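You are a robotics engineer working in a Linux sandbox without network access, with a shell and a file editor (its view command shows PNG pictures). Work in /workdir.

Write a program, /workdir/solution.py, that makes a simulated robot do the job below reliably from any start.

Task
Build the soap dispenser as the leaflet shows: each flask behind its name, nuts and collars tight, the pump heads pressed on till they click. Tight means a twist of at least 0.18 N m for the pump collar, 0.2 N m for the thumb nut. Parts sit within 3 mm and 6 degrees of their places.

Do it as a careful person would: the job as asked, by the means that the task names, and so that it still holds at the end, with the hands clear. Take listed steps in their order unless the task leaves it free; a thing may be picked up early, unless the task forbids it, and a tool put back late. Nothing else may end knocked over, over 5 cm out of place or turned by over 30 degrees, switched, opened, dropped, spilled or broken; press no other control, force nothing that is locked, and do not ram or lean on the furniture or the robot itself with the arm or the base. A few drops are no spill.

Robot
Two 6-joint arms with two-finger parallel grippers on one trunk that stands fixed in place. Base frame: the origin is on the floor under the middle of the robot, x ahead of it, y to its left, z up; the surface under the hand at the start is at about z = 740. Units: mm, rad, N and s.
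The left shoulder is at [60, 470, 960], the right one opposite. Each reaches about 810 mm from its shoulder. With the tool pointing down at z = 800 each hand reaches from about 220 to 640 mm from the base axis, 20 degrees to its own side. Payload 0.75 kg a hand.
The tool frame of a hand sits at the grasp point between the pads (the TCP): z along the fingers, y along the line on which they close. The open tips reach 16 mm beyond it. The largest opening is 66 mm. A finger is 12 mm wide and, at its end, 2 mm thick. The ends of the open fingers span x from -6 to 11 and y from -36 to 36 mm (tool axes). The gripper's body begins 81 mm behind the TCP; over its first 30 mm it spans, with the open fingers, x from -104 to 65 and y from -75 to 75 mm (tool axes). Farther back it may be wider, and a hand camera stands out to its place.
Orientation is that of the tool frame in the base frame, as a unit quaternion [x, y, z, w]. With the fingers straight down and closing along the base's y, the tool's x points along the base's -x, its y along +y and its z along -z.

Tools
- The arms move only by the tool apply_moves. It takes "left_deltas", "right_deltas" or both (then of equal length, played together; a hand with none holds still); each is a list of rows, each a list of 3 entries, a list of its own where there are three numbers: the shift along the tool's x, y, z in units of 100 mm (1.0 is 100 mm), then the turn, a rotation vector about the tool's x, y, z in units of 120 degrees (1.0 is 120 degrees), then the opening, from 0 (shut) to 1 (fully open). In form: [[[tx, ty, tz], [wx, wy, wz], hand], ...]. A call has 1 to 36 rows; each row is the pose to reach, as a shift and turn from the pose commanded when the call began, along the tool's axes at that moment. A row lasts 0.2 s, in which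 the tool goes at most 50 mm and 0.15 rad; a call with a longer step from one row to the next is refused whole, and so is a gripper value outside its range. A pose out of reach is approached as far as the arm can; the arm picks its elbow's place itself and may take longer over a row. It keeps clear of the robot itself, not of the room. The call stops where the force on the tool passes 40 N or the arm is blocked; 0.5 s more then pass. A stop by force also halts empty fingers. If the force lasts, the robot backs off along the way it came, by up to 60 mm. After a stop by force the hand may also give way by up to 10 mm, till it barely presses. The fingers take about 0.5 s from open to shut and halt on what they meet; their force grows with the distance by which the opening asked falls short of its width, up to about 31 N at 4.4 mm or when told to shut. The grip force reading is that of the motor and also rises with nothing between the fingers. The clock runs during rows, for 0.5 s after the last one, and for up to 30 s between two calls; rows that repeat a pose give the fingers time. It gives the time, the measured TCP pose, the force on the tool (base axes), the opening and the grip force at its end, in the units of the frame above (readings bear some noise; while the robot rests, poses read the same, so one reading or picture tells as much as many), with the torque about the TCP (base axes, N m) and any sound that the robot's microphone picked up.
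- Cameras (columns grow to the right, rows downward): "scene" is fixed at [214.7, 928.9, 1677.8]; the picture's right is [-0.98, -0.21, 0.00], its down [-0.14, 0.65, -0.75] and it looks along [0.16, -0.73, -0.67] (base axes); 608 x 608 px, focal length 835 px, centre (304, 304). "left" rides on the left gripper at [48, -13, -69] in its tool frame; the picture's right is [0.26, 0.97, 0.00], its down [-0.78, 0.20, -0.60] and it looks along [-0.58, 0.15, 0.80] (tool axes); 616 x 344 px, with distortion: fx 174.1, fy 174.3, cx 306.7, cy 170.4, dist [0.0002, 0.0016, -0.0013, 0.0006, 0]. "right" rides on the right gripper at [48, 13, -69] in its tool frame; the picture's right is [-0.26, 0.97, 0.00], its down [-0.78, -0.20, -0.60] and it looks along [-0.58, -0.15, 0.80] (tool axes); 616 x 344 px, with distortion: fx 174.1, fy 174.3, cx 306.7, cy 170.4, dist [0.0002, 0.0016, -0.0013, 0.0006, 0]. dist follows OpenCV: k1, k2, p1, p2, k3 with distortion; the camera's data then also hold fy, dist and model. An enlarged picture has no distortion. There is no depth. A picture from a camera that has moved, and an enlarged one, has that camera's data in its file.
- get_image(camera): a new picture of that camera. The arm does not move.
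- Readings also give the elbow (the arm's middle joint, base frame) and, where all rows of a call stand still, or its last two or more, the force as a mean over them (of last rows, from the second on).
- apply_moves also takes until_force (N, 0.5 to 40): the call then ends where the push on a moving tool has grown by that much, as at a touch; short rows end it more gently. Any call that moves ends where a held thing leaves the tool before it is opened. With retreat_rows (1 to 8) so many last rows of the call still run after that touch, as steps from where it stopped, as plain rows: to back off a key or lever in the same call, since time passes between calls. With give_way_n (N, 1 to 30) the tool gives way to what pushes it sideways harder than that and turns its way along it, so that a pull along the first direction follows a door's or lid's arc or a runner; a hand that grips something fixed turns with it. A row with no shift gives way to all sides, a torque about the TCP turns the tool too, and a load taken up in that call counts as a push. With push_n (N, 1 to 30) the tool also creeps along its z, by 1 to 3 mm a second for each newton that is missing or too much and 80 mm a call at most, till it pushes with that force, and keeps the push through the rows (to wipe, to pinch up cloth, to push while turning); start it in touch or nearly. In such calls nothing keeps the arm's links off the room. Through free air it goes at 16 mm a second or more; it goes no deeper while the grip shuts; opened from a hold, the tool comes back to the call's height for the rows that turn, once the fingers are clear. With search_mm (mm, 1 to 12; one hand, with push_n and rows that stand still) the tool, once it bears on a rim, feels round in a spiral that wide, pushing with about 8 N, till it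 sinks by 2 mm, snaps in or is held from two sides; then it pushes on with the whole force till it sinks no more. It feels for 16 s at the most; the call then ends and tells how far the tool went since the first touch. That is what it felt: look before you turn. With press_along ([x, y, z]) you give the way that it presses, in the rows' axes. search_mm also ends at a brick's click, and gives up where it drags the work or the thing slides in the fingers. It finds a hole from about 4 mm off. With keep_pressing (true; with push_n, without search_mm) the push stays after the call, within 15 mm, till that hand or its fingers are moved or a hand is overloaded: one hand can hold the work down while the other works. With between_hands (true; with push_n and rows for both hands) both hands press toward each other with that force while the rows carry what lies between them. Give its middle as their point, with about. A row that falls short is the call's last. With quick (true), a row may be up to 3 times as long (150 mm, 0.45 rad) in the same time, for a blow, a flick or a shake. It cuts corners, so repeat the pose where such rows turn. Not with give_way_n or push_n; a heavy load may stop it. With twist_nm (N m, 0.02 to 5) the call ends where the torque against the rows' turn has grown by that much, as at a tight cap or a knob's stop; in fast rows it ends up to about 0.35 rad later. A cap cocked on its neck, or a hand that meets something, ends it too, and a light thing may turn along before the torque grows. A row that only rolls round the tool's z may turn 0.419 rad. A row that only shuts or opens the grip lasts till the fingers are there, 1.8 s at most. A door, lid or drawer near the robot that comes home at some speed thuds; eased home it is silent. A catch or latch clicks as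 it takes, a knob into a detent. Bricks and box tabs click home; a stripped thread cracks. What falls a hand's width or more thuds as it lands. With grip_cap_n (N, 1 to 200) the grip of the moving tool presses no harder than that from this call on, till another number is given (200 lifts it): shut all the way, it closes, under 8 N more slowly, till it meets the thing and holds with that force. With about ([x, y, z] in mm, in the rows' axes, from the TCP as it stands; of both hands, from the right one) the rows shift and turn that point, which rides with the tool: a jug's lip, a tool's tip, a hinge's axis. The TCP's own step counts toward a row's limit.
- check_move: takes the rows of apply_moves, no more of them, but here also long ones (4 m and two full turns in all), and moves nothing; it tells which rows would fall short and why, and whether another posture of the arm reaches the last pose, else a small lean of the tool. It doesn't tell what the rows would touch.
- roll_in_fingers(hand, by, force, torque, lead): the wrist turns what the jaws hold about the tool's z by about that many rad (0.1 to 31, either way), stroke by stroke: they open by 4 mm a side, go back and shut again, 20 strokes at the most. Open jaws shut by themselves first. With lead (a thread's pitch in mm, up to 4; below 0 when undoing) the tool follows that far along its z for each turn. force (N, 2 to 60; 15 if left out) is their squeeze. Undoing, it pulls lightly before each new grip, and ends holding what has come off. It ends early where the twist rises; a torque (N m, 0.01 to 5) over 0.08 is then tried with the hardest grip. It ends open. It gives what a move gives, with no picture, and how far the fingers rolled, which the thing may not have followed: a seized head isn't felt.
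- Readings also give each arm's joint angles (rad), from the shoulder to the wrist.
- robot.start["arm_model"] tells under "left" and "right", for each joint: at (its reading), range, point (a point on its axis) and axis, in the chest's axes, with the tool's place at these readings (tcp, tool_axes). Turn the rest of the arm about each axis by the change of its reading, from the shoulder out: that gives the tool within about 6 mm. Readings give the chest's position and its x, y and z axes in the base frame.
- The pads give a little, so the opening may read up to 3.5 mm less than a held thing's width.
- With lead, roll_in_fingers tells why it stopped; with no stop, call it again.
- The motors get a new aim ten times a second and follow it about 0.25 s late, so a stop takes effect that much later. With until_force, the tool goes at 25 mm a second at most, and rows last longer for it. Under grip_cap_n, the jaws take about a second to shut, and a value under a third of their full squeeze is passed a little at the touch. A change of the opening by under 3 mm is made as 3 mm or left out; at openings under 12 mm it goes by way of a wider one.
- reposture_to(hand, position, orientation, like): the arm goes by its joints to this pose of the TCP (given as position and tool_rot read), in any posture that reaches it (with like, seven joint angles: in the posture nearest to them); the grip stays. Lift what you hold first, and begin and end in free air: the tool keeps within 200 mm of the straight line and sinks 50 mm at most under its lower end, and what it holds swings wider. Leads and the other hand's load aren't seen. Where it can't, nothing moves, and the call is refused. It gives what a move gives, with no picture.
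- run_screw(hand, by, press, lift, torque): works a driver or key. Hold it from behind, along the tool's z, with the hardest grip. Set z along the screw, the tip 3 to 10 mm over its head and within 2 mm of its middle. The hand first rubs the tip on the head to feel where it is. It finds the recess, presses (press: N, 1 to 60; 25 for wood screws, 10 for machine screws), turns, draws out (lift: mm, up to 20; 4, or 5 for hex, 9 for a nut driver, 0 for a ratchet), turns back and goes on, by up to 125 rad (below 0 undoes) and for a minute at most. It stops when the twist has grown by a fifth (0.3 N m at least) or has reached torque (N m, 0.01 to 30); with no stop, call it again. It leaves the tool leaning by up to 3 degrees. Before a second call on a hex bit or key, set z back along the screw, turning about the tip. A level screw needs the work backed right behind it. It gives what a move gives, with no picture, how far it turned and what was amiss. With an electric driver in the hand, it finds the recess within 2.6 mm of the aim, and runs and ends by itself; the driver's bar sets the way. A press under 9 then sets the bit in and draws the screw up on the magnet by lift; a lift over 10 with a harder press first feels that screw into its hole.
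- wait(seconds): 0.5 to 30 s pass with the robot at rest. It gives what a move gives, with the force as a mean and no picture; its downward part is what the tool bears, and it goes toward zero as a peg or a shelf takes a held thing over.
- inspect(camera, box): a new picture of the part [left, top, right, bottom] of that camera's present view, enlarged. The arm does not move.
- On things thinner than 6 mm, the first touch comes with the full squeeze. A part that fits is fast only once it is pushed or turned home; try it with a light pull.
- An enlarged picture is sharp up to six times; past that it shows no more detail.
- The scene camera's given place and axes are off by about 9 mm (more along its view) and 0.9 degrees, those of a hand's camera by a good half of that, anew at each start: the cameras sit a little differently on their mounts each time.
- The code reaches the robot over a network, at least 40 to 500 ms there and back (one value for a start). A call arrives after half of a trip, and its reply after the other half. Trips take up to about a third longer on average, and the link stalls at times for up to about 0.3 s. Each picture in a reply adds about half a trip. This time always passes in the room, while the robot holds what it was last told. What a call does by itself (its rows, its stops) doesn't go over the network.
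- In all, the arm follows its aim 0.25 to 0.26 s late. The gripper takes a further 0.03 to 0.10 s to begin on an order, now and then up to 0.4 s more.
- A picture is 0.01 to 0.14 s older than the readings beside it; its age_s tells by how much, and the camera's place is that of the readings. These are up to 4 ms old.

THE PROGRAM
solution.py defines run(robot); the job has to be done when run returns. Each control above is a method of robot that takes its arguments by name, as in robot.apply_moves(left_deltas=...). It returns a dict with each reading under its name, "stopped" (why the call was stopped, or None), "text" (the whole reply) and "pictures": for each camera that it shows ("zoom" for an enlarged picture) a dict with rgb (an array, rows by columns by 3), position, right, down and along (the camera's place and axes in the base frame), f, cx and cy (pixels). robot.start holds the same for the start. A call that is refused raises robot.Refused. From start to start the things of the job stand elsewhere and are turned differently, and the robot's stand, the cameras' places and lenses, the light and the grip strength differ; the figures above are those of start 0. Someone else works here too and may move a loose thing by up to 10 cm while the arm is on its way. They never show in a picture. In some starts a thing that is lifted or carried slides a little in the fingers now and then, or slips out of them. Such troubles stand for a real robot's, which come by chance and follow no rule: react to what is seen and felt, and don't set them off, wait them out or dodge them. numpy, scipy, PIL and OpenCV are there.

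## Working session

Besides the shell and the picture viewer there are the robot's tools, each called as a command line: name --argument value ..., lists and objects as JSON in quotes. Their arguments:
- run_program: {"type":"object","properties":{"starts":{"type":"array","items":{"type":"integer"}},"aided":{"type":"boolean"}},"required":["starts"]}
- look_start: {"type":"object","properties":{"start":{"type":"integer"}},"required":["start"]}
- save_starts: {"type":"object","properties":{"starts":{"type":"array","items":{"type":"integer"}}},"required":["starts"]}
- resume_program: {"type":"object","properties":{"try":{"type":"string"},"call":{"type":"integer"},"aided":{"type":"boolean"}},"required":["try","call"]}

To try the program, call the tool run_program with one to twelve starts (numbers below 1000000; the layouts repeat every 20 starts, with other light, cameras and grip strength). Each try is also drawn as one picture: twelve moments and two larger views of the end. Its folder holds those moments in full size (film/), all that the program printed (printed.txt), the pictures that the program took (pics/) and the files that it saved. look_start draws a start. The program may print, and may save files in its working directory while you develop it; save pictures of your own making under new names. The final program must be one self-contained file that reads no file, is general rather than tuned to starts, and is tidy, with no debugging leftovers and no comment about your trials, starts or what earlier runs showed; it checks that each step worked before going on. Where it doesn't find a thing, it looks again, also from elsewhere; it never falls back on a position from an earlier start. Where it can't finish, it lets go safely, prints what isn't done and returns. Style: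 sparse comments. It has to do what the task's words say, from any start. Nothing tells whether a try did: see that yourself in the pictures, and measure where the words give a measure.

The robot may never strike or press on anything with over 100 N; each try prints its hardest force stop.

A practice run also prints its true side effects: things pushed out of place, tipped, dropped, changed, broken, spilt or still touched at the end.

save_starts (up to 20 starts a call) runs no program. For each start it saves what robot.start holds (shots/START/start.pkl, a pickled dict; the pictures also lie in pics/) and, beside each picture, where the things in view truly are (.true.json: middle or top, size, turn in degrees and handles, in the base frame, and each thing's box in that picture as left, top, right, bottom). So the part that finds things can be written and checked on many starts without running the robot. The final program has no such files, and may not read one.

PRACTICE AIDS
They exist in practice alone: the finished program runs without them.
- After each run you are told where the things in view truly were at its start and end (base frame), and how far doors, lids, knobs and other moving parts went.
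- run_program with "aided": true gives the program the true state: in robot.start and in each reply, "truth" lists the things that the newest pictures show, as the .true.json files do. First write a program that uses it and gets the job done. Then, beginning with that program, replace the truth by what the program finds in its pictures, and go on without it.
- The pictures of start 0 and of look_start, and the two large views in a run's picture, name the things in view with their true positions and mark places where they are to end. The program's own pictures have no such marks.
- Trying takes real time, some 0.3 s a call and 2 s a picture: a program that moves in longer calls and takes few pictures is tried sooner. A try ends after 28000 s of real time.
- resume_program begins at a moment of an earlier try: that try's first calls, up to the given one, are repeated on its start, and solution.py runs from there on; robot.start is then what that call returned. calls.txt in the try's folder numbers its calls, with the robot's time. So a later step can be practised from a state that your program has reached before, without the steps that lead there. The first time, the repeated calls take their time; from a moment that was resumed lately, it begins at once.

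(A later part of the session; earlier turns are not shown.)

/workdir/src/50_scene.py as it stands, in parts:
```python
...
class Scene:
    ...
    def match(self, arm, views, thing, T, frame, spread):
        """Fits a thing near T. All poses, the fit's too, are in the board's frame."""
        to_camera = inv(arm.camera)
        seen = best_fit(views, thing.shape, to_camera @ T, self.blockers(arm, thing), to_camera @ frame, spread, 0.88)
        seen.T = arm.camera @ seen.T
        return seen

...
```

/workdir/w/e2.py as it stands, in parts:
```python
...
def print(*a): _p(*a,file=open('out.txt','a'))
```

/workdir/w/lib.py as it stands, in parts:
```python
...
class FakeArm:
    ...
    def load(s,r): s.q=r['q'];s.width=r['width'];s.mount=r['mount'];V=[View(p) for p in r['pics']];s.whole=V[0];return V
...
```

```bash
cd /workdir && cat > w/ev.sh <<'EOF'
#!/bin/bash
# events of a run
for d in runs/$1_start*; do echo "== $d"; grep -E "Trying again|STEP FAILED|Traceback|END|TEXT|sits -> False|feel [a-z]* False|sight [a-z]* False" $d/out.txt | grep -vE "heard: snap|torque grew|stops so far" | cut -c1-${2:-110} | head -${3:-30}; done
EOF
cat > w/seg.sh <<'EOF'
#!/bin/bash
# lines of a run's log between two calls
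awk -v a=$2 -v b=$3 '{if (match($0,/^\[[0-9]+ /)) {n=substr($0,2,RLENGTH-2)+0; p=1} else p=0; if (p && n>=a && n<=b) print}' runs/$1/out.txt | grep -vE "torque grew|stops so far" | cut -c1-${4:-400}
EOF
chmod +x w/*.sh; w/ev.sh 018 100 22
```

```text
== runs/018_start40
[215 255s]   sight left False 0.56/55 0.0 0.0 0.0 | 0.0 0.0 -0.0
[384 576s]   sight right False 0.96/65 0.0 0.0 0.0 | 0.0 -0.0 -0.0
[387 578s]   sight right False 0.92/48 0.0 0.0 0.0 | -0.0 -0.0 -0.0
[530 868s]   sight right False 0.00/0 0.0 0.0 0.0 | -0.0 0.0 -0.0
[533 871s]   sight right False 0.93/25 0.0 0.0 0.0 | 0.0 -0.0 -0.0
[577 919s]   sight right False 0.84/36 0.0 0.0 0.0 | -0.0 0.0 0.0
[580 922s]   sight right False 0.67/64 0.0 0.0 0.0 | -0.0 -0.0 -0.0
[665 1012s]   sight right False 1.00/41 0.0 0.0 0.0 | 0.0 0.0 -0.0
[827 1279s]   sight left False 0.62/392 0.0 0.0 0.0 | 0.0 -0.0 -0.0
[1035 1656s]   sight left False 0.65/263 0.0 0.0 0.0 | -0.0 0.0 -0.0
[1042 1676s]   sight right False 0.96/107 0.0 0.0 0.0 | -0.0 0.0 0.0
[1081 1727s]   sight left False 0.70/45 0.0 0.0 0.0 | -0.0 -0.0 0.0
[1159 1819s] END real 6888 moves 6401 pics 412
== runs/018_start41
[124 123s]   sight left False 0.92/71 0.0 0.0 0.0 | 0.0 -0.0 0.0
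[224 228s]   sight left False 0.86/76 0.0 0.0 0.0 | -0.0 0.0 -0.0
[227 230s]   sight left False 0.84/69 0.0 0.0 0.0 | 0.0 -0.0 -0.0
[263 270s] Trying again: the nut is not where it was
[406 573s]   sight right False 1.00/79 0.0 0.0 0.0 | -0.0 -0.0 -0.0
[409 575s]   sight right False 1.00/58 0.0 0.0 0.0 | -0.0 0.0 0.0
[546 835s]    TEXT stopped in row 15 (right hand): the held thing left the tool; the commanded pose 
[669 953s]   sight right False 0.00/0 0.0 0.0 0.0 | -0.0 0.0 0.0
[672 955s]   sight right False 1.00/8 0.0 0.0 0.0 | 0.0 0.0 0.0
[790 1081s]   feel collar False |0.4 -1.8 27.8|0.8 -0.8 20.9|0.3 0.3 16.6|0.6 0.2 14.2|0.1 0.7 12.6|
[925 1286s] sits -> False collar 1.2 -5.5 0.3 -0.0 -0.0 -0.0
[1222 1736s]   sight right False 0.88/72 0.0 0.0 0.0 | -0.0 -0.0 -0.0
[1345 1864s] sits -> False head -0.5 4.1 0.4 -0.0 -0.0 -1.2
[1392 1923s] END real 7626 moves 7138 pics 400
== runs/018_start42
[119 112s]   sight left False 0.90/37 0.0 0.0 0.0 | -0.0 -0.0 -0.0
[122 114s]   sight left False 1.00/34 0.0 0.0 0.0 | -0.0 0.0 -0.0
[220 206s]   sight left False 0.88/42 0.0 0.0 0.0 | 0.0 0.0 0.0
[223 207s]   sight left False 0.88/50 0.0 0.0 0.0 | 0.0 0.0 -0.0
[258 245s] Trying again: the nut is not where it was
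[412 503s]   sight right False 0.99/72 0.0 0.0 0.0 | 0.0 -0.0 0.0
[415 505s]   sight right False 0.98/57 0.0 0.0 0.0 | -0.0 -0.0 0.0
[556 760s]   sight right False 0.97/29 0.0 0.0 0.0 | -0.0 0.0 -0.0
[559 761s]   sight right False 0.90/37 0.0 0.0 0.0 | -0.0 -0.0 0.0
[706 889s]   sight right False 0.61/351 0.0 0.0 0.0 | 0.0 -0.0 0.0
[1247 1627s] sits -> False head 5.0 4.3 0.4 -0.0 0.0 -0.9
[1330 1722s]   feel head False |-0.1 1.0 16.7|0.1 1.3 15.6|0.1 0.7 13.7|-0.2 -0.3 11.6|-0.1 -0.6 10.
[1360 1748s] END real 7169 moves 6724 pics 355
== runs/018_start43
[395 515s]   sight right False 0.92/68 0.0 0.0 0.0 | -0.0 -0.0 -0.0
[398 516s]   sight right False 1.00/53 0.0 0.0 0.0 | 0.0 -0.0 0.0
[642 868s]   sight right False 0.56/262 0.0 0.0 0.0 | 0.0 -0.0 -0.0
[654 879s]   sight right False 0.00/0 0.0 0.0 0.0 | -0.0 0.0 -0.0
[657 880s]   sight right False 0.00/0 0.0 0.0 0.0 | 0.0 -0.0 -0.0
[771 998s]   feel collar False |2.3 -1.0 30.6|1.0 -0.0 24.3|-0.2 0.6 19.9|-0.1 0.6 18.1|0.3 0.5 14.1
[886 1176s] sits -> False collar 4.1 -5.0 0.6 0.0 0.0 -0.0
[1011 1369s]   feel collar False |4.9 -1.3 21.6|3.2 -1.8 18.4|0.7 0.0 15.7|0.7 -0.5 14.2|-0.0 -0.9 1
[1049 1401s]    TEXT right hand out of reach, approached as far as the arm can: row 1 (row 1: the ar
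[1049 1401s] Trying again: the right arm was stopped: clock: 1400.8
[1141 1557s]   sight right False 0.91/72 0.0 0.0 0.0 | -0.0 -0.0 -0.0
[1144 1559s]   sight right False 0.86/72 0.0 0.0 0.0 | -0.0 0.0 -0.0
[1172 1586s] sits -> False head -3.5 -0.0 -0.0 0.0 -0.0 -0.1
[1215 1631s]   sight left False 0.56/233 0.0 0.0 0.0 | -0.0 0.0 0.0
[1218 1633s]   sight left False 0.59/263 0.0 0.0 0.0 | -0.0 0.0 -0.0
[1229 1642s]   sight left False 0.58/212 0.0 0.0 0.0 | 0.0 0.0 -0.0
[1239 1659s]   sight right False 0.93/63 0.0 0.0 0.0 | -0.0 0.0 0.0
[1331 1748s]   sight right False 0.60/243 0.0 0.0 0.0 | -0.0 -0.0 -0.0
[1346 1760s] sits -> False head 4.0 -3.4 0.1 -0.0 0.1 0.3
[1381 1807s]   feel head False |-0.4 -1.8 18.0|-0.1 0.9 14.3|0.4 0.4 14.7|0.6 0.2 14.9|1.1 -0.3 14.9
[1395 1821s]   feel head False |-0.0 -1.8 16.7|-0.6 -0.8 10.7|-0.0 0.8 8.6|0.3 0.5 8.9|0.6 -0.1 8.9|
[1411 1834s]   feel head False |0.1 -0.9 15.2|-0.1 -0.4 13.6|-0.6 -0.3 11.6|-0.1 -0.9 11.7|-0.5 -0.8
== runs/018_start44
[228 241s]   sight left False 0.91/62 0.0 0.0 0.0 | 0.0 -0.0 -0.0
[231 242s]   sight left False 0.90/72 0.0 0.0 0.0 | -0.0 0.0 0.0
[404 528s]   sight right False 0.93/76 0.0 0.0 0.0 | -0.0 -0.0 -0.0
[436 559s]   sight right False 0.66/489 0.0 0.0 0.0 | 0.0 0.0 0.0
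[562 802s]   sight right False 0.79/22 0.0 0.0 0.0 | -0.0 0.0 0.0
[565 804s]   sight right False 0.87/34 0.0 0.0 0.0 | 0.0 -0.0 -0.0
[1098 1508s]   sight right False 0.70/639 0.0 0.0 0.0 | -0.0 0.0 -0.0
[1295 1718s] END real 6802 moves 6347 pics 366
== runs/018_start45
[38 40s]   sight left False 0.95/42 0.0 0.0 0.0 | 0.0 0.0 0.0
[41 42s]   sight left False 0.97/39 0.0 0.0 0.0 | 0.0 0.0 -0.0
[155 152s]   sight left False 0.61/117 0.0 0.0 0.0 | -0.0 -0.0 -0.0
[294 286s]   sight right False 1.00/50 0.0 0.0 0.0 | -0.0 0.0 0.0
[297 288s]   sight right False 1.00/57 0.0 0.0 0.0 | -0.0 0.0 0.0
[303 297s]   feel yoke False |0.0 -1.5 27.0|-0.3 -0.1 27.2|-0.4 0.1 27.3|w-1.6 2.3 30.3|w-3.0 3.2 27
[306 298s]   sight right False 1.00/55 0.0 0.0 0.0 | -0.0 -0.0 -0.0
[309 299s]   sight right False 1.00/55 0.0 0.0 0.0 | -0.0 0.0 0.0
[356 346s]   sight right False 0.96/76 0.0 0.0 0.0 | -0.0 0.0 -0.0
[359 348s]   sight right False 0.98/52 0.0 0.0 0.0 | 0.0 -0.0 -0.0
[560 656s]   sight right False 0.95/71 0.0 0.0 0.0 | -0.0 -0.0 0.0
[689 917s]   sight right False 0.67/992 0.0 0.0 0.0 | -0.0 0.0 0.0
[692 920s]   sight right False 0.57/928 0.0 0.0 0.0 | 0.0 -0.0 0.0
[692 920s] sits -> False nut 8.4 1.7 1.2 -0.3 -0.1 -0.0
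[695 924s]   sight right False 0.61/371 0.0 0.0 0.0 | -0.0 -0.0 -0.0
[698 926s]   sight right False 0.38/317 0.0 0.0 0.0 | -0.0 -0.0 -0.0
[717 946s]   sight right False 0.56/977 0.0 0.0 0.0 | 0.0 -0.0 0.0
[720 949s]   sight right False 0.33/280 0.0 0.0 0.0 | -0.0 0.0 -0.0
[723 951s]   sight right False 0.71/825 0.0 0.0 0.0 | -0.0 -0.0 -0.0
[730 958s]    TEXT stopped in row 5 (right hand): the force on the tool passed its limit at 40 N (th
[730 958s] Trying again: the right arm was stopped: clock: 957.9
[735 964s]   sight right False 0.89/33 0.0 0.0 0.0 | 0.0 -0.0 -0.0
== runs/018_start46
[122 169s]   sight left False 0.97/29 0.0 0.0 0.0 | 0.0 -0.0 0.0
[125 172s]   sight left False 1.00/33 0.0 0.0 0.0 | -0.0 -0.0 0.0
[240 343s]   sight right False 0.84/69 0.0 0.0 0.0 | -0.0 0.0 -0.0
[243 346s]   sight right False 0.84/73 0.0 0.0 0.0 | 0.0 0.0 0.0
[264 389s]   feel yoke False |2.0 -1.2 32.6|-0.1 0.3 27.8|-0.8 -0.3 25.6|-0.5 0.2 24.6|0.1 0.4 22.3|
[267 391s]   sight right False 0.88/69 0.0 0.0 0.0 | 0.0 0.0 0.0
[270 394s]   sight right False 0.93/69 0.0 0.0 0.0 | -0.0 0.0 -0.0
[289 435s]   feel yoke False |2.6 -2.2 28.0|3.0 -2.2 26.4|2.7 -2.0 25.9|2.3 -0.6 25.9|0.8 -0.1 25.3|
[292 436s]   sight right False 0.88/73 0.0 0.0 0.0 | 0.0 0.0 0.0
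[295 439s]   sight right False 0.75/70 0.0 0.0 0.0 | -0.0 -0.0 -0.0
[329 512s]   feel yoke False |2.3 -1.4 31.4|2.5 0.9 31.8|1.0 0.0 24.7|1.0 0.3 24.3|1.2 1.2 23.8|w-1.
[477 834s]   sight left False 0.79/982 0.0 0.0 0.0 | -0.0 0.0 0.0
[487 855s]   sight right False 0.84/78 0.0 0.0 0.0 | 0.0 -0.0 -0.0
[490 858s]   sight right False 0.84/49 0.0 0.0 0.0 | 0.0 0.0 0.0
[620 1179s]   sight right False 0.73/576 0.0 0.0 0.0 | 0.0 -0.0 -0.0
[632 1196s]   sight right False 0.88/70 0.0 0.0 0.0 | -0.0 0.0 -0.0
[732 1327s]   sight right False 0.73/446 0.0 0.0 0.0 | 0.0 -0.0 0.0
[891 1599s]   sight right False 1.00/45 0.0 0.0 0.0 | 0.0 0.0 0.0
[985 1806s]   sight right False 0.61/310 0.0 0.0 0.0 | 0.0 0.0 0.0
[1017 1865s]   feel collar False |-0.8 2.6 29.5|0.4 0.9 20.8|-0.3 0.6 16.5|0.3 -0.1 14.7|0.3 0.2 13.
[1138 2104s]   feel head False |1.6 0.7 22.2|1.3 -0.2 17.0|1.4 -0.9 14.4|1.4 -1.1 13.8|-0.6 0.1 11.9
[1154 2127s]   feel head False |1.9 0.5 20.1|1.9 -0.1 16.0|0.8 0.4 13.9|0.5 -0.8 9.4|0.5 -0.8 9.4|0.
== runs/018_start47
[38 42s]   sight left False 0.73/61 0.0 0.0 0.0 | -0.0 0.0 0.0
[41 45s]   sight left False 0.89/34 0.0 0.0 0.0 | 0.0 0.0 -0.0
[47 52s]    TEXT stopped in row 4 (left hand): the held thing left the tool; the commanded pose is n
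[47 52s] Trying again: the left arm was stopped: clock: 52.1
[151 156s]   sight left False 1.00/30 0.0 0.0 0.0 | -0.0 0.0 -0.0
[154 158s]   sight left False 0.91/31 0.0 0.0 0.0 | 0.0 -0.0 -0.0
[193 200s]   sight left False 0.97/66 0.0 0.0 0.0 | 0.0 0.0 0.0
[196 202s]   sight left False 1.00/76 0.0 0.0 0.0 | -0.0 -0.0 -0.0
[214 228s]   feel flask False |-0.1 2.2 38.0|0.4 2.1 37.8|1.0 2.0 38.1|w1.9 -3.4 47.2|w0.2 -0.2 37.6
[263 274s]   sight left False 0.85/56 0.0 0.0 0.0 | 0.0 -0.0 -0.0
[266 275s]   sight left False 0.87/66 0.0 0.0 0.0 | -0.0 -0.0 0.0
[470 604s]   sight right False 1.00/61 0.0 0.0 0.0 | 0.0 -0.0 -0.0
[473 606s]   sight right False 1.00/55 0.0 0.0 0.0 | -0.0 0.0 0.0
[657 949s]   sight right False 0.88/14 0.0 0.0 0.0 | -0.0 0.0 0.0
[660 951s]   sight right False 0.79/38 0.0 0.0 0.0 | -0.0 -0.0 -0.0
[753 1044s]   sight right False 0.75/9 0.0 0.0 0.0 | -0.0 0.0 0.0
[756 1046s]   sight right False 0.94/33 0.0 0.0 0.0 | -0.0 0.0 0.0
[873 1156s] sits -> False collar -0.4 -3.6 0.3 -0.1 -0.0 -0.0
[1343 1835s]   sight right False 0.93/55 0.0 0.0 0.0 | 0.0 0.0 0.0
[1422 1928s]   sight right False 0.94/76 0.0 0.0 0.0 | 0.0 -0.0 -0.0
[1452 1966s]   sight left False 0.96/77 0.0 0.0 0.0 | -0.0 0.0 0.0
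[1564 2098s] END real 8236 moves 7690 pics 451
== runs/018_start48
[41 43s]   sight left False 0.70/39 0.0 0.0 0.0 | -0.0 0.0 0.0
[124 125s]   sight left False 0.82/884 0.0 0.0 0.0 | -0.0 -0.0 -0.0
[224 228s]   sight left False 0.83/57 0.0 0.0 0.0 | 0.0 -0.0 0.0
[227 230s]   sight left False 0.83/64 0.0 0.0 0.0 | -0.0 0.0 -0.0
[391 511s]   sight right False 1.00/79 0.0 0.0 0.0 | 0.0 -0.0 -0.0
[394 513s]   sight right False 1.00/64 0.0 0.0 0.0 | -0.0 -0.0 0.0
[535 750s]   sight right False 0.41/208 0.0 0.0 0.0 | -0.0 0.0 -0.0
[538 754s]   sight right False 0.56/853 0.0 0.0 0.0 | 0.0 -0.0 0.0
[538 754s] sits -> False nut 17.7 0.1 0.0 -0.3 0.7 0.0
[541 758s]   sight right False 0.42/234 0.0 0.0 0.0 | 0.0 0.0 0.0
[544 760s]   sight right False 0.44/282 0.0 0.0 0.0 | -0.0 0.0 -0.0
[558 774s] Trying again: the fingers missed the nut
[563 777s]   sight right False 0.41/228 0.0 0.0 0.0 | 0.0 -0.0 -0.0
[566 779s]   sight right False 0.42/259 0.0 0.0 0.0 | -0.0 0.0 -0.0
[582 796s]   sight right False 0.49/475 0.0 0.0 0.0 | -0.0 -0.0 0.0
[585 799s]   sight right False 0.53/795 0.0 0.0 0.0 | 0.0 -0.0 -0.0
[585 799s] sits -> False nut 15.1 -0.8 0.4 -0.2 0.4 -0.0
[588 803s]   sight right False 0.46/252 0.0 0.0 0.0 | 0.0 -0.0 0.0
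[591 805s]   sight right False 0.52/363 0.0 0.0 0.0 | 0.0 0.0 0.0
[603 819s]   sight right False 0.52/674 0.0 0.0 0.0 | 0.0 -0.0 -0.0
[606 822s]   sight right False 0.52/767 0.0 0.0 0.0 | 0.0 -0.0 -0.0
[606 822s] sits -> False nut 12.8 -2.5 -0.8 -0.2 0.5 0.0
== runs/018_start49
[220 204s]   sight left False 0.90/46 0.0 0.0 0.0 | -0.0 -0.0 -0.0
[223 205s]   sight left False 0.91/58 0.0 0.0 0.0 | -0.0 -0.0 0.0
[408 496s]   sight right False 0.94/66 0.0 0.0 0.0 | 0.0 -0.0 -0.0
[411 498s]   sight right False 1.00/55 0.0 0.0 0.0 | 0.0 0.0 0.0
[672 864s]   sight right False 0.84/46 0.0 0.0 0.0 | 0.0 0.0 0.0
[757 936s]   sight right False 0.69/649 0.0 0.0 0.0 | 0.0 0.0 0.0
[990 1227s] sits -> False collar 2.4 -3.8 0.1 -0.1 -0.0 0.0
[1135 1435s]   sight right False 0.72/503 0.0 0.0 0.0 | -0.0 0.0 -0.0
[1246 1616s]   feel head False |3.4 0.4 15.9|1.3 0.5 11.7|0.4 1.1 8.6|-0.3 -0.3 9.0|0.4 -0.9 9.7|w-1
[1294 1666s]   sight right False 0.94/75 0.0 0.0 0.0 | -0.0 0.0 0.0
[1362 1733s]   sight left False 0.75/432 0.0 0.0 0.0 | -0.0 0.0 -0.0
[1372 1748s]   sight right False 0.91/80 0.0 0.0 0.0 | -0.0 -0.0 0.0
[1397 1786s]   feel head False |0.2 0.1 17.1|-0.2 -0.3 13.4|-0.1 0.0 12.6|0.3 0.3 12.5|0.6 0.2 9.8|1
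[1435 1823s] END real 7379 moves 6945 pics 346
== runs/018_start50
[237 237s]   feel yoke False |0.1 -0.7 35.7|0.3 -1.0 31.8|-0.2 0.8 25.5|0.4 0.6 25.3|0.8 0.1 22.8|1.
[258 260s]   feel yoke False |-0.5 -0.2 27.7|-0.5 -0.6 27.8|-0.4 -0.7 27.7|-0.4 -1.1 26.2|-1.1 -0.6 
[275 278s]   feel yoke False |0.5 1.6 29.4|0.4 1.7 29.0|2.0 1.1 28.9|1.3 0.2 27.3|-0.7 1.1 22.5|-0.8
[283 284s] sits -> False yoke 2.3 4.9 23.5 0.0 -0.2 -0.0
[330 340s]   feel yoke False |0.2 0.8 33.2|0.8 -1.1 33.2|0.6 -0.7 30.7|-0.3 -0.6 27.8|-0.3 -0.8 27.3
[350 362s]   feel yoke False |1.8 1.4 31.2|1.4 1.9 28.7|-0.0 0.2 27.1|0.1 -0.1 27.1|0.3 -0.4 27.3|0.
[353 364s]   sight left False 0.92/65 0.0 0.0 0.0 | -0.0 0.0 -0.0
[356 365s]   sight left False 0.92/67 0.0 0.0 0.0 | 0.0 -0.0 -0.0
[536 689s]   sight right False 0.93/70 0.0 0.0 0.0 | 0.0 -0.0 -0.0
[681 930s]   sight right False 0.00/0 0.0 0.0 0.0 | -0.0 -0.0 0.0
[684 931s]   sight right False 0.00/0 0.0 0.0 0.0 | 0.0 -0.0 -0.0
[730 969s]   sight right False 0.00/0 0.0 0.0 0.0 | -0.0 0.0 -0.0
[733 971s]   sight right False 0.00/0 0.0 0.0 0.0 | 0.0 -0.0 -0.0
[956 1255s] sits -> False collar 3.1 -4.2 0.3 -0.0 -0.0 -0.0
[1251 1699s] sits -> False head -6.0 -0.8 0.3 -0.0 -0.1 0.0
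[1340 1788s] END real 7497 moves 7088 pics 326
== runs/018_start51
[235 224s]   sight right False 0.95/74 0.0 0.0 0.0 | 0.0 -0.0 -0.0
[266 251s]   sight right False 0.61/259 0.0 0.0 0.0 | 0.0 -0.0 0.0
[442 536s]   sight right False 0.95/57 0.0 0.0 0.0 | 0.0 0.0 0.0
[445 537s]   sight right False 0.94/45 0.0 0.0 0.0 | 0.0 -0.0 0.0
[584 777s]   sight right False 0.95/39 0.0 0.0 0.0 | -0.0 -0.0 -0.0
[587 778s]   sight right False 1.00/41 0.0 0.0 0.0 | 0.0 -0.0 -0.0
[635 817s]   sight right False 0.86/79 0.0 0.0 0.0 | 0.0 -0.0 -0.0
[726 887s]   sight right False 1.00/67 0.0 0.0 0.0 | 0.0 -0.0 0.0
[1212 1522s]   sight right False 0.93/67 0.0 0.0 0.0 | 0.0 -0.0 0.0
[1215 1524s]   sight right False 1.00/58 0.0 0.0 0.0 | 0.0 0.0 0.0
[1326 1635s]   sight right False 0.74/337 0.0 0.0 0.0 | 0.0 -0.0 0.0
[1345 1653s] END real 7061 moves 6657 pics 329
```

```bash
cd /workdir; w/seg.sh 018_start48 395 660 230
```

```text
[398 516s] reach_for -> None -0.3 0.9 -0.4
[399 518s] take -> None width 24.2
[402 524s]   sight right True 0.78/789 -1.3 -1.7 -0.2 | -0.3 0.0 0.0
[402 524s]   match nut 0.98/148 -0.1 -0.1 0.2 -0.4 -0.5 0.3 @ 1.6 -114.7 907.5
[405 526s]   sight right True 0.80/849 0.1 -0.1 -0.7 | 0.0 -0.0 0.1
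[405 526s]   match nut 0.97/147 0.0 0.0 -0.0 -0.1 0.0 0.1 @ 3.8 -112.1 891.6
[405 526s]   pose err -2.2 3.6 26.7 -0.3 0.1 -0.2 az 50
[416 536s]   feel nut True |3.6 -0.1 21.3|-0.3 0.2 13.2|-0.1 0.1 12.5|0.1 0.2 12.4|0.0 0.4 10.7|-0.2 -0.1 9.4|-0.1 0.1 5.9|-0.1 -0.0 1.5|0.4 -0.0 0.4|0.7 0.2 0.2|0.7 0.2 0.1 rot -0.5 0.8 -0.5
[421 539s]   sight right True 0.78/792 0.0 -0.3 0.1 | -0.0 0.1 -0.0
[421 539s]   match nut 0.86/175 0.4 0.3 0.0 -0.0 0.1 0.0 @ 0.0 -110.1 865.0
[421 539s] sits -> True nut -0.5 -0.0 0.0 0.0 0.0 0.0
[421 539s] reach_for nut right cost 3.7 direct True tilt 37 az 90 at 0.4 -109.8 865.0
[424 542s]   sight right True 0.77/581 0.6 -0.5 -1.2 | -0.2 -0.0 -0.1
[424 542s]   match nut 0.86/176 0.2 0.2 -0.3 -0.1 0.0 0.0 @ 0.4 -109.8 865.0
[427 544s]   sight right True 0.91/638 0.2 -0.2 -0.4 | -0.1 -0.1 -0.0
[427 544s]   match nut 0.94/193 -0.1 -0.0 0.3 -0.1 0.1 -0.0 @ 0.6 -109.6 864.7
[431 548s] reach_for -> None 0.5 0.6 0.4
[433 553s]   stroke 0.15 True 90 tips 3.3 -111.0 871.5 F -13.6 -18.5 1.8 T [0.16, -0.16, 0.07] 24.2
[435 556s]   match nut 0.96/182 0.1 -0.3 -0.3 -0.1 0.1 0.0 @ 0.4 -109.7 865.0
[437 561s]   stroke 0.15 True 90 tips 5.2 -111.1 874.6 F -9.8 -13.7 2.1 T [0.16, 0.02, 0.13] 24.2
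[439 564s]   match nut 0.98/183 0.7 -0.0 -0.5 -0.1 0.1 0.0 @ 0.6 -110.0 864.7
[441 570s]   stroke 0.15 True 91 tips 3.6 -110.8 873.4 F -13.5 -17.0 3.3 T [0.06, -0.05, 0.11] 24.6
[443 573s]   match nut 0.90/184 0.5 0.2 0.1 -0.1 0.1 0.0 @ 1.3 -110.0 864.1
[445 578s]   stroke 0.15 True 90 tips 3.3 -110.7 873.4 F -14.6 -18.6 2.9 T [0.02, 0.06, 0.12] 25.0
[447 581s]   match nut 0.95/195 1.2 -0.1 -0.4 -0.1 0.1 0.0 @ 1.8 -109.8 864.3
[449 586s]   stroke 0.15 True 90 tips 3.6 -110.8 874.0 F -15.5 -19.1 4.9 T [0.08, 0.12, 0.08] 23.8
[451 589s]   match nut 0.96/181 0.2 0.0 -0.2 -0.1 0.1 0.0 @ 3.0 -109.9 863.8
[453 594s]   stroke 0.15 True 91 tips 5.7 -110.8 873.3 F -13.0 -17.4 4.0 T [0.14, 0.07, 0.13] 25.0
[455 598s]   match nut 0.95/194 1.3 0.3 -0.7 -0.1 0.1 0.0 @ 3.2 -109.9 863.6
[457 603s]   stroke 0.15 True 90 tips 6.3 -110.7 873.3 F -12.5 -15.9 2.4 T [0.11, 0.09, 0.08] 23.8
[459 606s]   match nut 0.97/188 1.4 0.1 0.2 -0.1 0.1 -0.0 @ 4.4 -109.6 862.9
[461 611s]   stroke 0.15 True 91 tips 8.7 -110.7 872.5 F -12.5 -14.6 1.8 T [0.17, 0.04, 0.14] 24.2
[463 615s]   match nut 0.96/182 0.1 -0.0 -0.5 -0.1 0.1 -0.0 @ 5.8 -109.6 863.2
[465 620s]   stroke 0.15 True 91 tips 11.0 -110.7 872.6 F -11.6 -14.7 3.1 T [0.21, 0.05, 0.1] 24.2
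[467 624s]   match nut 0.94/178 0.7 -0.1 -0.1 -0.1 0.1 -0.0 @ 5.9 -109.6 862.7
[469 628s]   stroke 0.15 True 91 tips 8.3 -110.7 872.3 F -14.9 -16.6 2.7 T [0.03, 0.04, 0.12] 25.0
[471 632s]   match nut 0.96/187 0.7 0.0 -0.3 -0.0 0.1 0.0 @ 6.6 -109.7 862.6
[473 637s]   stroke 0.15 True 91 tips 7.8 -110.5 871.7 F -16.3 -19.5 4.4 T [0.13, 0.04, 0.11] 23.8
[475 640s]   match nut 0.95/176 0.2 0.3 -0.3 -0.1 0.1 0.0 @ 7.3 -109.7 862.3
[477 645s]   stroke 0.15 True 91 tips 10.0 -110.7 872.0 F -13.2 -17.4 2.7 T [0.14, 0.05, 0.11] 25.0
[479 649s]   match nut 0.94/192 1.1 -0.0 0.0 -0.1 0.1 0.0 @ 7.5 -109.4 862.0
[481 654s]   stroke 0.15 True 91 tips 9.6 -110.4 872.4 F -15.5 -17.5 5.2 T [-0.04, 0.16, 0.14] 23.8
[483 657s]   match nut 0.95/176 0.2 0.1 -0.6 -0.1 0.1 0.0 @ 8.5 -109.4 862.0
[485 663s]   stroke 0.15 True 91 tips 11.2 -110.1 871.4 F -14.0 -17.1 3.1 T [0.12, 0.03, 0.14] 25.0
[487 666s]   match nut 0.97/185 0.9 0.1 -0.4 -0.1 0.1 -0.0 @ 8.7 -109.3 861.4
[489 672s]   stroke 0.15 True 90 tips 12.6 -110.3 871.7 F -13.2 -15.9 3.4 T [0.09, -0.07, 0.12] 23.8
[491 675s]   match nut 0.91/169 1.5 0.1 -0.1 -0.1 0.1 0.0 @ 9.7 -109.2 861.0
[493 680s]   stroke 0.15 True 90 tips 13.2 -110.2 871.3 F -13.9 -16.6 3.4 T [0.0, 0.09, 0.15] 25.0
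[495 683s]   match nut 0.98/173 0.8 -0.0 -0.1 -0.1 0.1 0.0 @ 11.2 -109.0 860.9
[497 688s]   stroke 0.15 True 90 tips 14.6 -110.0 870.9 F -13.7 -16.9 4.1 T [0.14, 0.08, 0.09] 23.8
[499 691s]   match nut 0.96/177 1.7 0.1 -0.4 -0.1 0.1 0.0 @ 12.0 -109.1 860.8
[501 696s]   stroke 0.15 True 91 tips 14.9 -110.0 870.2 F -16.1 -18.1 4.2 T [0.03, 0.1, 0.09] 25.0
[503 699s]   match nut 0.96/178 0.0 0.1 -0.1 -0.1 0.1 0.0 @ 13.7 -109.0 860.4
[505 704s]   stroke 0.15 True 91 tips 15.0 -110.0 870.0 F -16.0 -18.2 4.2 T [0.14, 0.03, 0.1] 23.8
[507 708s]   match nut 0.95/166 0.7 0.1 -0.2 -0.1 0.1 0.0 @ 13.7 -108.8 860.2
[509 712s]   stroke 0.15 True 91 tips 17.4 -109.9 870.2 F -13.9 -17.7 3.1 T [0.07, 0.05, 0.13] 24.6
[511 715s]   match nut 0.98/176 0.4 0.1 -0.3 -0.1 0.1 0.0 @ 14.4 -108.8 860.0
[513 720s]   stroke 0.15 True 90 tips 17.8 -109.6 868.9 F -13.3 -16.8 1.4 T [0.06, 0.13, 0.17] 24.2
[515 724s]   match nut 0.95/194 1.8 -0.0 -0.4 -0.1 0.1 0.0 @ 14.8 -108.6 859.7
[517 728s]   stroke 0.15 True 90 tips 18.2 -109.5 870.2 F -15.6 -18.2 5.1 T [0.05, 0.13, 0.07] 23.8
[519 732s]   match nut 0.92/180 0.7 0.2 -0.1 -0.1 0.1 0.0 @ 16.6 -108.6 859.3
[521 736s]   stroke 0.15 True 91 tips 20.2 -109.5 869.0 F -13.9 -17.2 2.6 T [-0.07, 0.05, 0.15] 25.0
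[523 740s]   match nut 0.93/180 0.9 0.4 -0.4 -0.0 0.1 0.0 @ 17.4 -108.5 859.2
[525 742s]   stroke 0.15 False 4 tips 17.8 -108.7 869.4 F -14.4 -9.3 -1.0 T [-0.03, -0.05, -0.36] 23.8
[528 744s]   match nut 0.95/195 0.2 -0.2 0.2 -0.1 0.1 0.0 @ 18.3 -108.1 858.8
[530 747s]   stroke 0.28 False 8 tips 18.4 -105.5 868.5 F -10.5 -6.7 -3.0 T [0.07, -0.15, -0.17] 24.2
[533 750s] screw -> True nut
[535 750s]   sight right False 0.41/208 0.0 0.0 0.0 | -0.0 0.0 -0.0
[535 750s]   match nut 0.38/78 -0.6 -0.1 0.4 -0.0 -0.0 0.0 @ 0.4 -109.8 859.1
[535 750s]   match nut 0.89/184 -0.2 0.3 -0.7 -0.2 0.5 0.0 @ 18.5 -108.3 858.9
[538 754s]   sight right False 0.56/853 0.0 0.0 0.0 | 0.0 -0.0 0.0
[538 754s]   match nut 0.34/71 2.4 -2.3 1.0 -0.0 -0.0 0.0 @ 0.4 -109.8 859.1
[538 754s]   match nut 0.94/187 -0.4 -1.5 0.2 -0.3 0.7 0.0 @ 18.5 -108.3 858.9
[538 754s] sits -> False nut 17.7 0.1 0.0 -0.3 0.7 0.0
[538 754s] reach_for nut right cost 3.7 direct True tilt 44 az 100 at 18.1 -109.8 859.1
[541 758s]   sight right False 0.42/234 0.0 0.0 0.0 | 0.0 0.0 0.0
[541 758s]   match nut 0.88/182 0.1 1.6 -0.6 -0.1 0.1 0.0 @ 18.1 -109.8 859.1
[544 760s]   sight right False 0.44/282 0.0 0.0 0.0 | -0.0 0.0 -0.0
[544 760s]   match nut 0.92/191 0.1 0.2 0.7 -0.0 0.1 -0.0 @ 18.2 -108.2 858.5
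[551 766s] reach_for -> None 0.2 0.5 -2.6
[553 769s]   stroke 0.15 False 18 tips 17.8 -105.9 862.6 F -10.9 -6.2 -2.0 T [0.07, -0.16, -0.43] 24.2
[556 771s]   match nut 0.95/181 -0.4 -0.3 0.0 -0.0 0.1 -0.0 @ 18.3 -108.0 859.3
[558 774s] Trying again: the fingers missed the nut
[558 774s] back_off 
[560 776s] reach_for nut right cost 3.7 direct True tilt 44 az 100 at 17.9 -108.3 859.3
[563 777s]   sight right False 0.41/228 0.0 0.0 0.0 | 0.0 -0.0 -0.0
[563 777s]   match nut 0.86/178 -0.6 0.2 -0.3 -0.1 0.1 0.0 @ 17.9 -108.3 859.3
[566 779s]   sight right False 0.42/259 0.0 0.0 0.0 | -0.0 0.0 -0.0
[566 779s]   match nut 0.91/188 -0.7 -0.4 -0.2 -0.1 0.1 -0.0 @ 17.3 -108.1 859.0
[570 783s] reach_for -> None -0.5 -0.0 -0.7
[572 786s]   stroke 0.15 False 18 tips 16.6 -105.3 864.0 F -8.2 -4.0 -1.0 T [0.04, -0.08, -0.39] 24.2
[575 788s]   match nut 0.95/187 0.3 -0.6 0.4 -0.1 0.1 -0.0 @ 16.6 -108.5 858.7
[577 793s]   stroke 0.28 False 19 tips 14.8 -110.3 867.6 F -7.8 -3.7 -2.4 T [-0.05, -0.13, -0.23] 24.2
[580 796s] screw -> True nut
[582 796s]   sight right False 0.49/475 0.0 0.0 0.0 | -0.0 -0.0 0.0
[582 796s]   match nut 0.42/86 -0.1 -0.1 0.2 -0.0 -0.0 -0.0 @ 0.4 -109.8 859.1
[582 796s]   match nut 0.90/165 -1.9 -0.4 -0.6 -0.2 0.5 0.0 @ 16.9 -109.1 859.2
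[585 799s]   sight right False 0.53/795 0.0 0.0 0.0 | 0.0 -0.0 -0.0
[585 799s]   match nut 0.39/81 1.9 -3.0 0.1 0.0 0.0 -0.0 @ 0.4 -109.8 859.1
[585 799s]   match nut 0.92/185 -1.4 -1.5 0.3 -0.2 0.4 -0.0 @ 16.9 -109.1 859.2
[585 799s] sits -> False nut 15.1 -0.8 0.4 -0.2 0.4 -0.0
[585 799s] reach_for nut right cost 3.7 direct True tilt 44 az 100 at 15.5 -110.6 859.5
[588 803s]   sight right False 0.46/252 0.0 0.0 0.0 | 0.0 -0.0 0.0
[588 803s]   match nut 0.89/167 -0.4 1.5 -0.9 -0.1 0.1 0.0 @ 15.5 -110.6 859.5
[591 805s]   sight right False 0.52/363 0.0 0.0 0.0 | 0.0 0.0 0.0
[591 805s]   match nut 0.94/180 0.6 -0.3 0.5 -0.1 0.1 0.0 @ 15.1 -109.2 858.6
[591 805s] reach_for -> None -4.6 -4.2 0.7
[593 808s]   stroke 0.15 False 18 tips 13.9 -111.2 865.6 F -8.8 -5.4 -0.4 T [0.05, -0.18, -0.33] 24.2
[596 811s]   match nut 0.94/182 -0.9 -1.3 -0.2 -0.0 0.1 -0.0 @ 15.7 -109.5 859.1
[598 816s]   stroke 0.28 False 25 tips 13.3 -112.4 869.2 F -6.8 -4.4 -0.8 T [0.06, -0.06, -0.08] 24.2
[601 819s] screw -> True nut
[603 819s]   sight right False 0.52/674 0.0 0.0 0.0 | 0.0 -0.0 -0.0
[603 819s]   match nut 0.35/71 -0.5 -0.7 1.1 0.0 0.0 0.0 @ 0.4 -109.8 859.1
[603 819s]   match nut 0.87/160 -1.3 -0.5 0.1 -0.2 0.4 0.0 @ 14.7 -110.8 858.9
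[606 822s]   sight right False 0.52/767 0.0 0.0 0.0 | 0.0 -0.0 -0.0
[606 822s]   match nut 0.34/71 1.7 -3.9 0.4 0.0 0.0 0.0 @ 0.4 -109.8 859.1
[606 822s]   match nut 0.93/186 -1.6 -1.6 -0.6 -0.2 0.5 0.0 @ 14.7 -110.8 858.9
[606 822s] sits -> False nut 12.8 -2.5 -0.8 -0.2 0.5 0.0
[606 822s] STEP FAILED screw_nuts the nut did not get tight
[606 822s] CHECKPOINT screw_nuts 606
[606 822s] put insert 0.4 59.8 778.4 ========
[606 822s] survey right (-20, -245, 790)
[609 825s]   sight right False 0.54/861 0.0 0.0 0.0 | 0.0 -0.0 0.0
[610 825s]   match collar 0.93/244 3.0 -0.1 -0.5 -0.1 -0.1 0.0 @ -49.9 -306.3 752.0
[611 825s]   match insert 0.37/94 0.9 1.0 -1.3 0.0 0.0 -0.0 @ -88.0 -294.0 752.0
[612 825s]   match insert 0.31/80 -0.7 0.9 -1.1 -0.0 0.0 -0.0 @ -76.0 -258.0 752.0
[613 825s]   match insert 0.33/89 -0.2 -0.5 -1.6 0.0 0.0 0.0 @ -85.0 -213.0 752.0
[614 825s]   match insert 0.30/59 -0.3 -0.4 0.2 0.0 0.0 0.0 @ -139.0 -291.0 752.0
[614 825s] reach_for insert right cost 3.6 direct False tilt 44 az 100 at 34.9 -300.4 753.7
[617 831s]   sight right True 0.64/552 0.1 -3.3 -0.5 | 0.9 -0.2 -0.4
[617 831s]   match insert 0.90/168 -0.2 -0.9 1.1 0.0 0.1 0.0 @ 34.9 -300.4 753.7
[620 834s]   sight right True 0.68/552 -1.1 1.9 -1.3 | -0.3 -0.0 0.1
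[620 834s]   match insert 0.88/155 0.1 2.0 -0.2 0.0 0.0 0.0 @ 34.7 -301.3 754.8
[625 838s] reach_for -> None -0.2 0.8 0.3
[626 839s] take -> None width 12.5
[629 843s]   sight right False 0.52/173 0.0 0.0 0.0 | 0.0 -0.0 0.0
[629 843s]   match insert 0.90/201 -0.5 0.0 -0.1 -0.5 -0.3 0.5 @ -2.1 -58.2 907.0
[632 845s]   sight right False 0.54/221 0.0 0.0 0.0 | 0.0 0.0 0.0
[632 845s]   match insert 0.91/202 -0.1 -0.0 0.1 -0.0 0.1 0.0 @ 0.5 -59.4 891.7
[632 845s]   pose err -0.1 0.7 113.3 -0.4 0.2 0.2 az 50
[643 855s]    TEXT stopped in row 1 (right hand): the force on the tool passed its limit at 40 N (the readings are from after the stop); the commanded pose is now the me
[643 855s]   feel insert None |0.9 -0.7 101.6|1.7 -0.0 99.0|2.4 1.9 99.1|2.7 2.0 99.1|2.2 2.0 99.1|2.4 2.0 98.8|4.0 4.5 98.8|3.8 4.1 98.8|4.7 5.8 98.9|5.1 6.5 98.7 rot 13.3 1.6 -0.4
[643 855s] Trying again: the right arm was stopped: clock: 854.6
[643 855s] back_off 
[648 858s]   sight right False 0.50/153 0.0 0.0 0.0 | 0.0 -0.0 -0.0
[648 858s]   match insert 0.89/217 0.1 -0.1 -1.7 0.6 10.0 -0.8 @ 1.6 -61.6 911.0
[651 860s]   sight right False 0.57/86 0.0 0.0 0.0 | 0.0 0.0 -0.0
[651 860s]   match insert 0.90/216 -0.1 -0.1 0.6 -0.1 1.0 0.1 @ -0.2 -60.3 892.6
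[651 860s]   pose err 0.2 -1.8 114.0 -1.6 -0.1 -0.1 az 50
```

```bash
cd /workdir && ls runs/018_start48 | grep -v "^o0"; cat shots/8/pics/*scene.true.json | python3 -c "
import json,sys
d=json.load(sys.stdin)
for t in (d if isinstance(d,list) else d.get('things',d)):
    if 'dispenser' in str(t): print(t)
"
```

```text
calls.log
calls.txt
ck_find_stand.pkl
ck_screw_nuts.pkl
ck_set_flasks.pkl
ck_set_tray.pkl
ck_set_yoke.pkl
film.png
out.txt
printed.txt
solution.py
```

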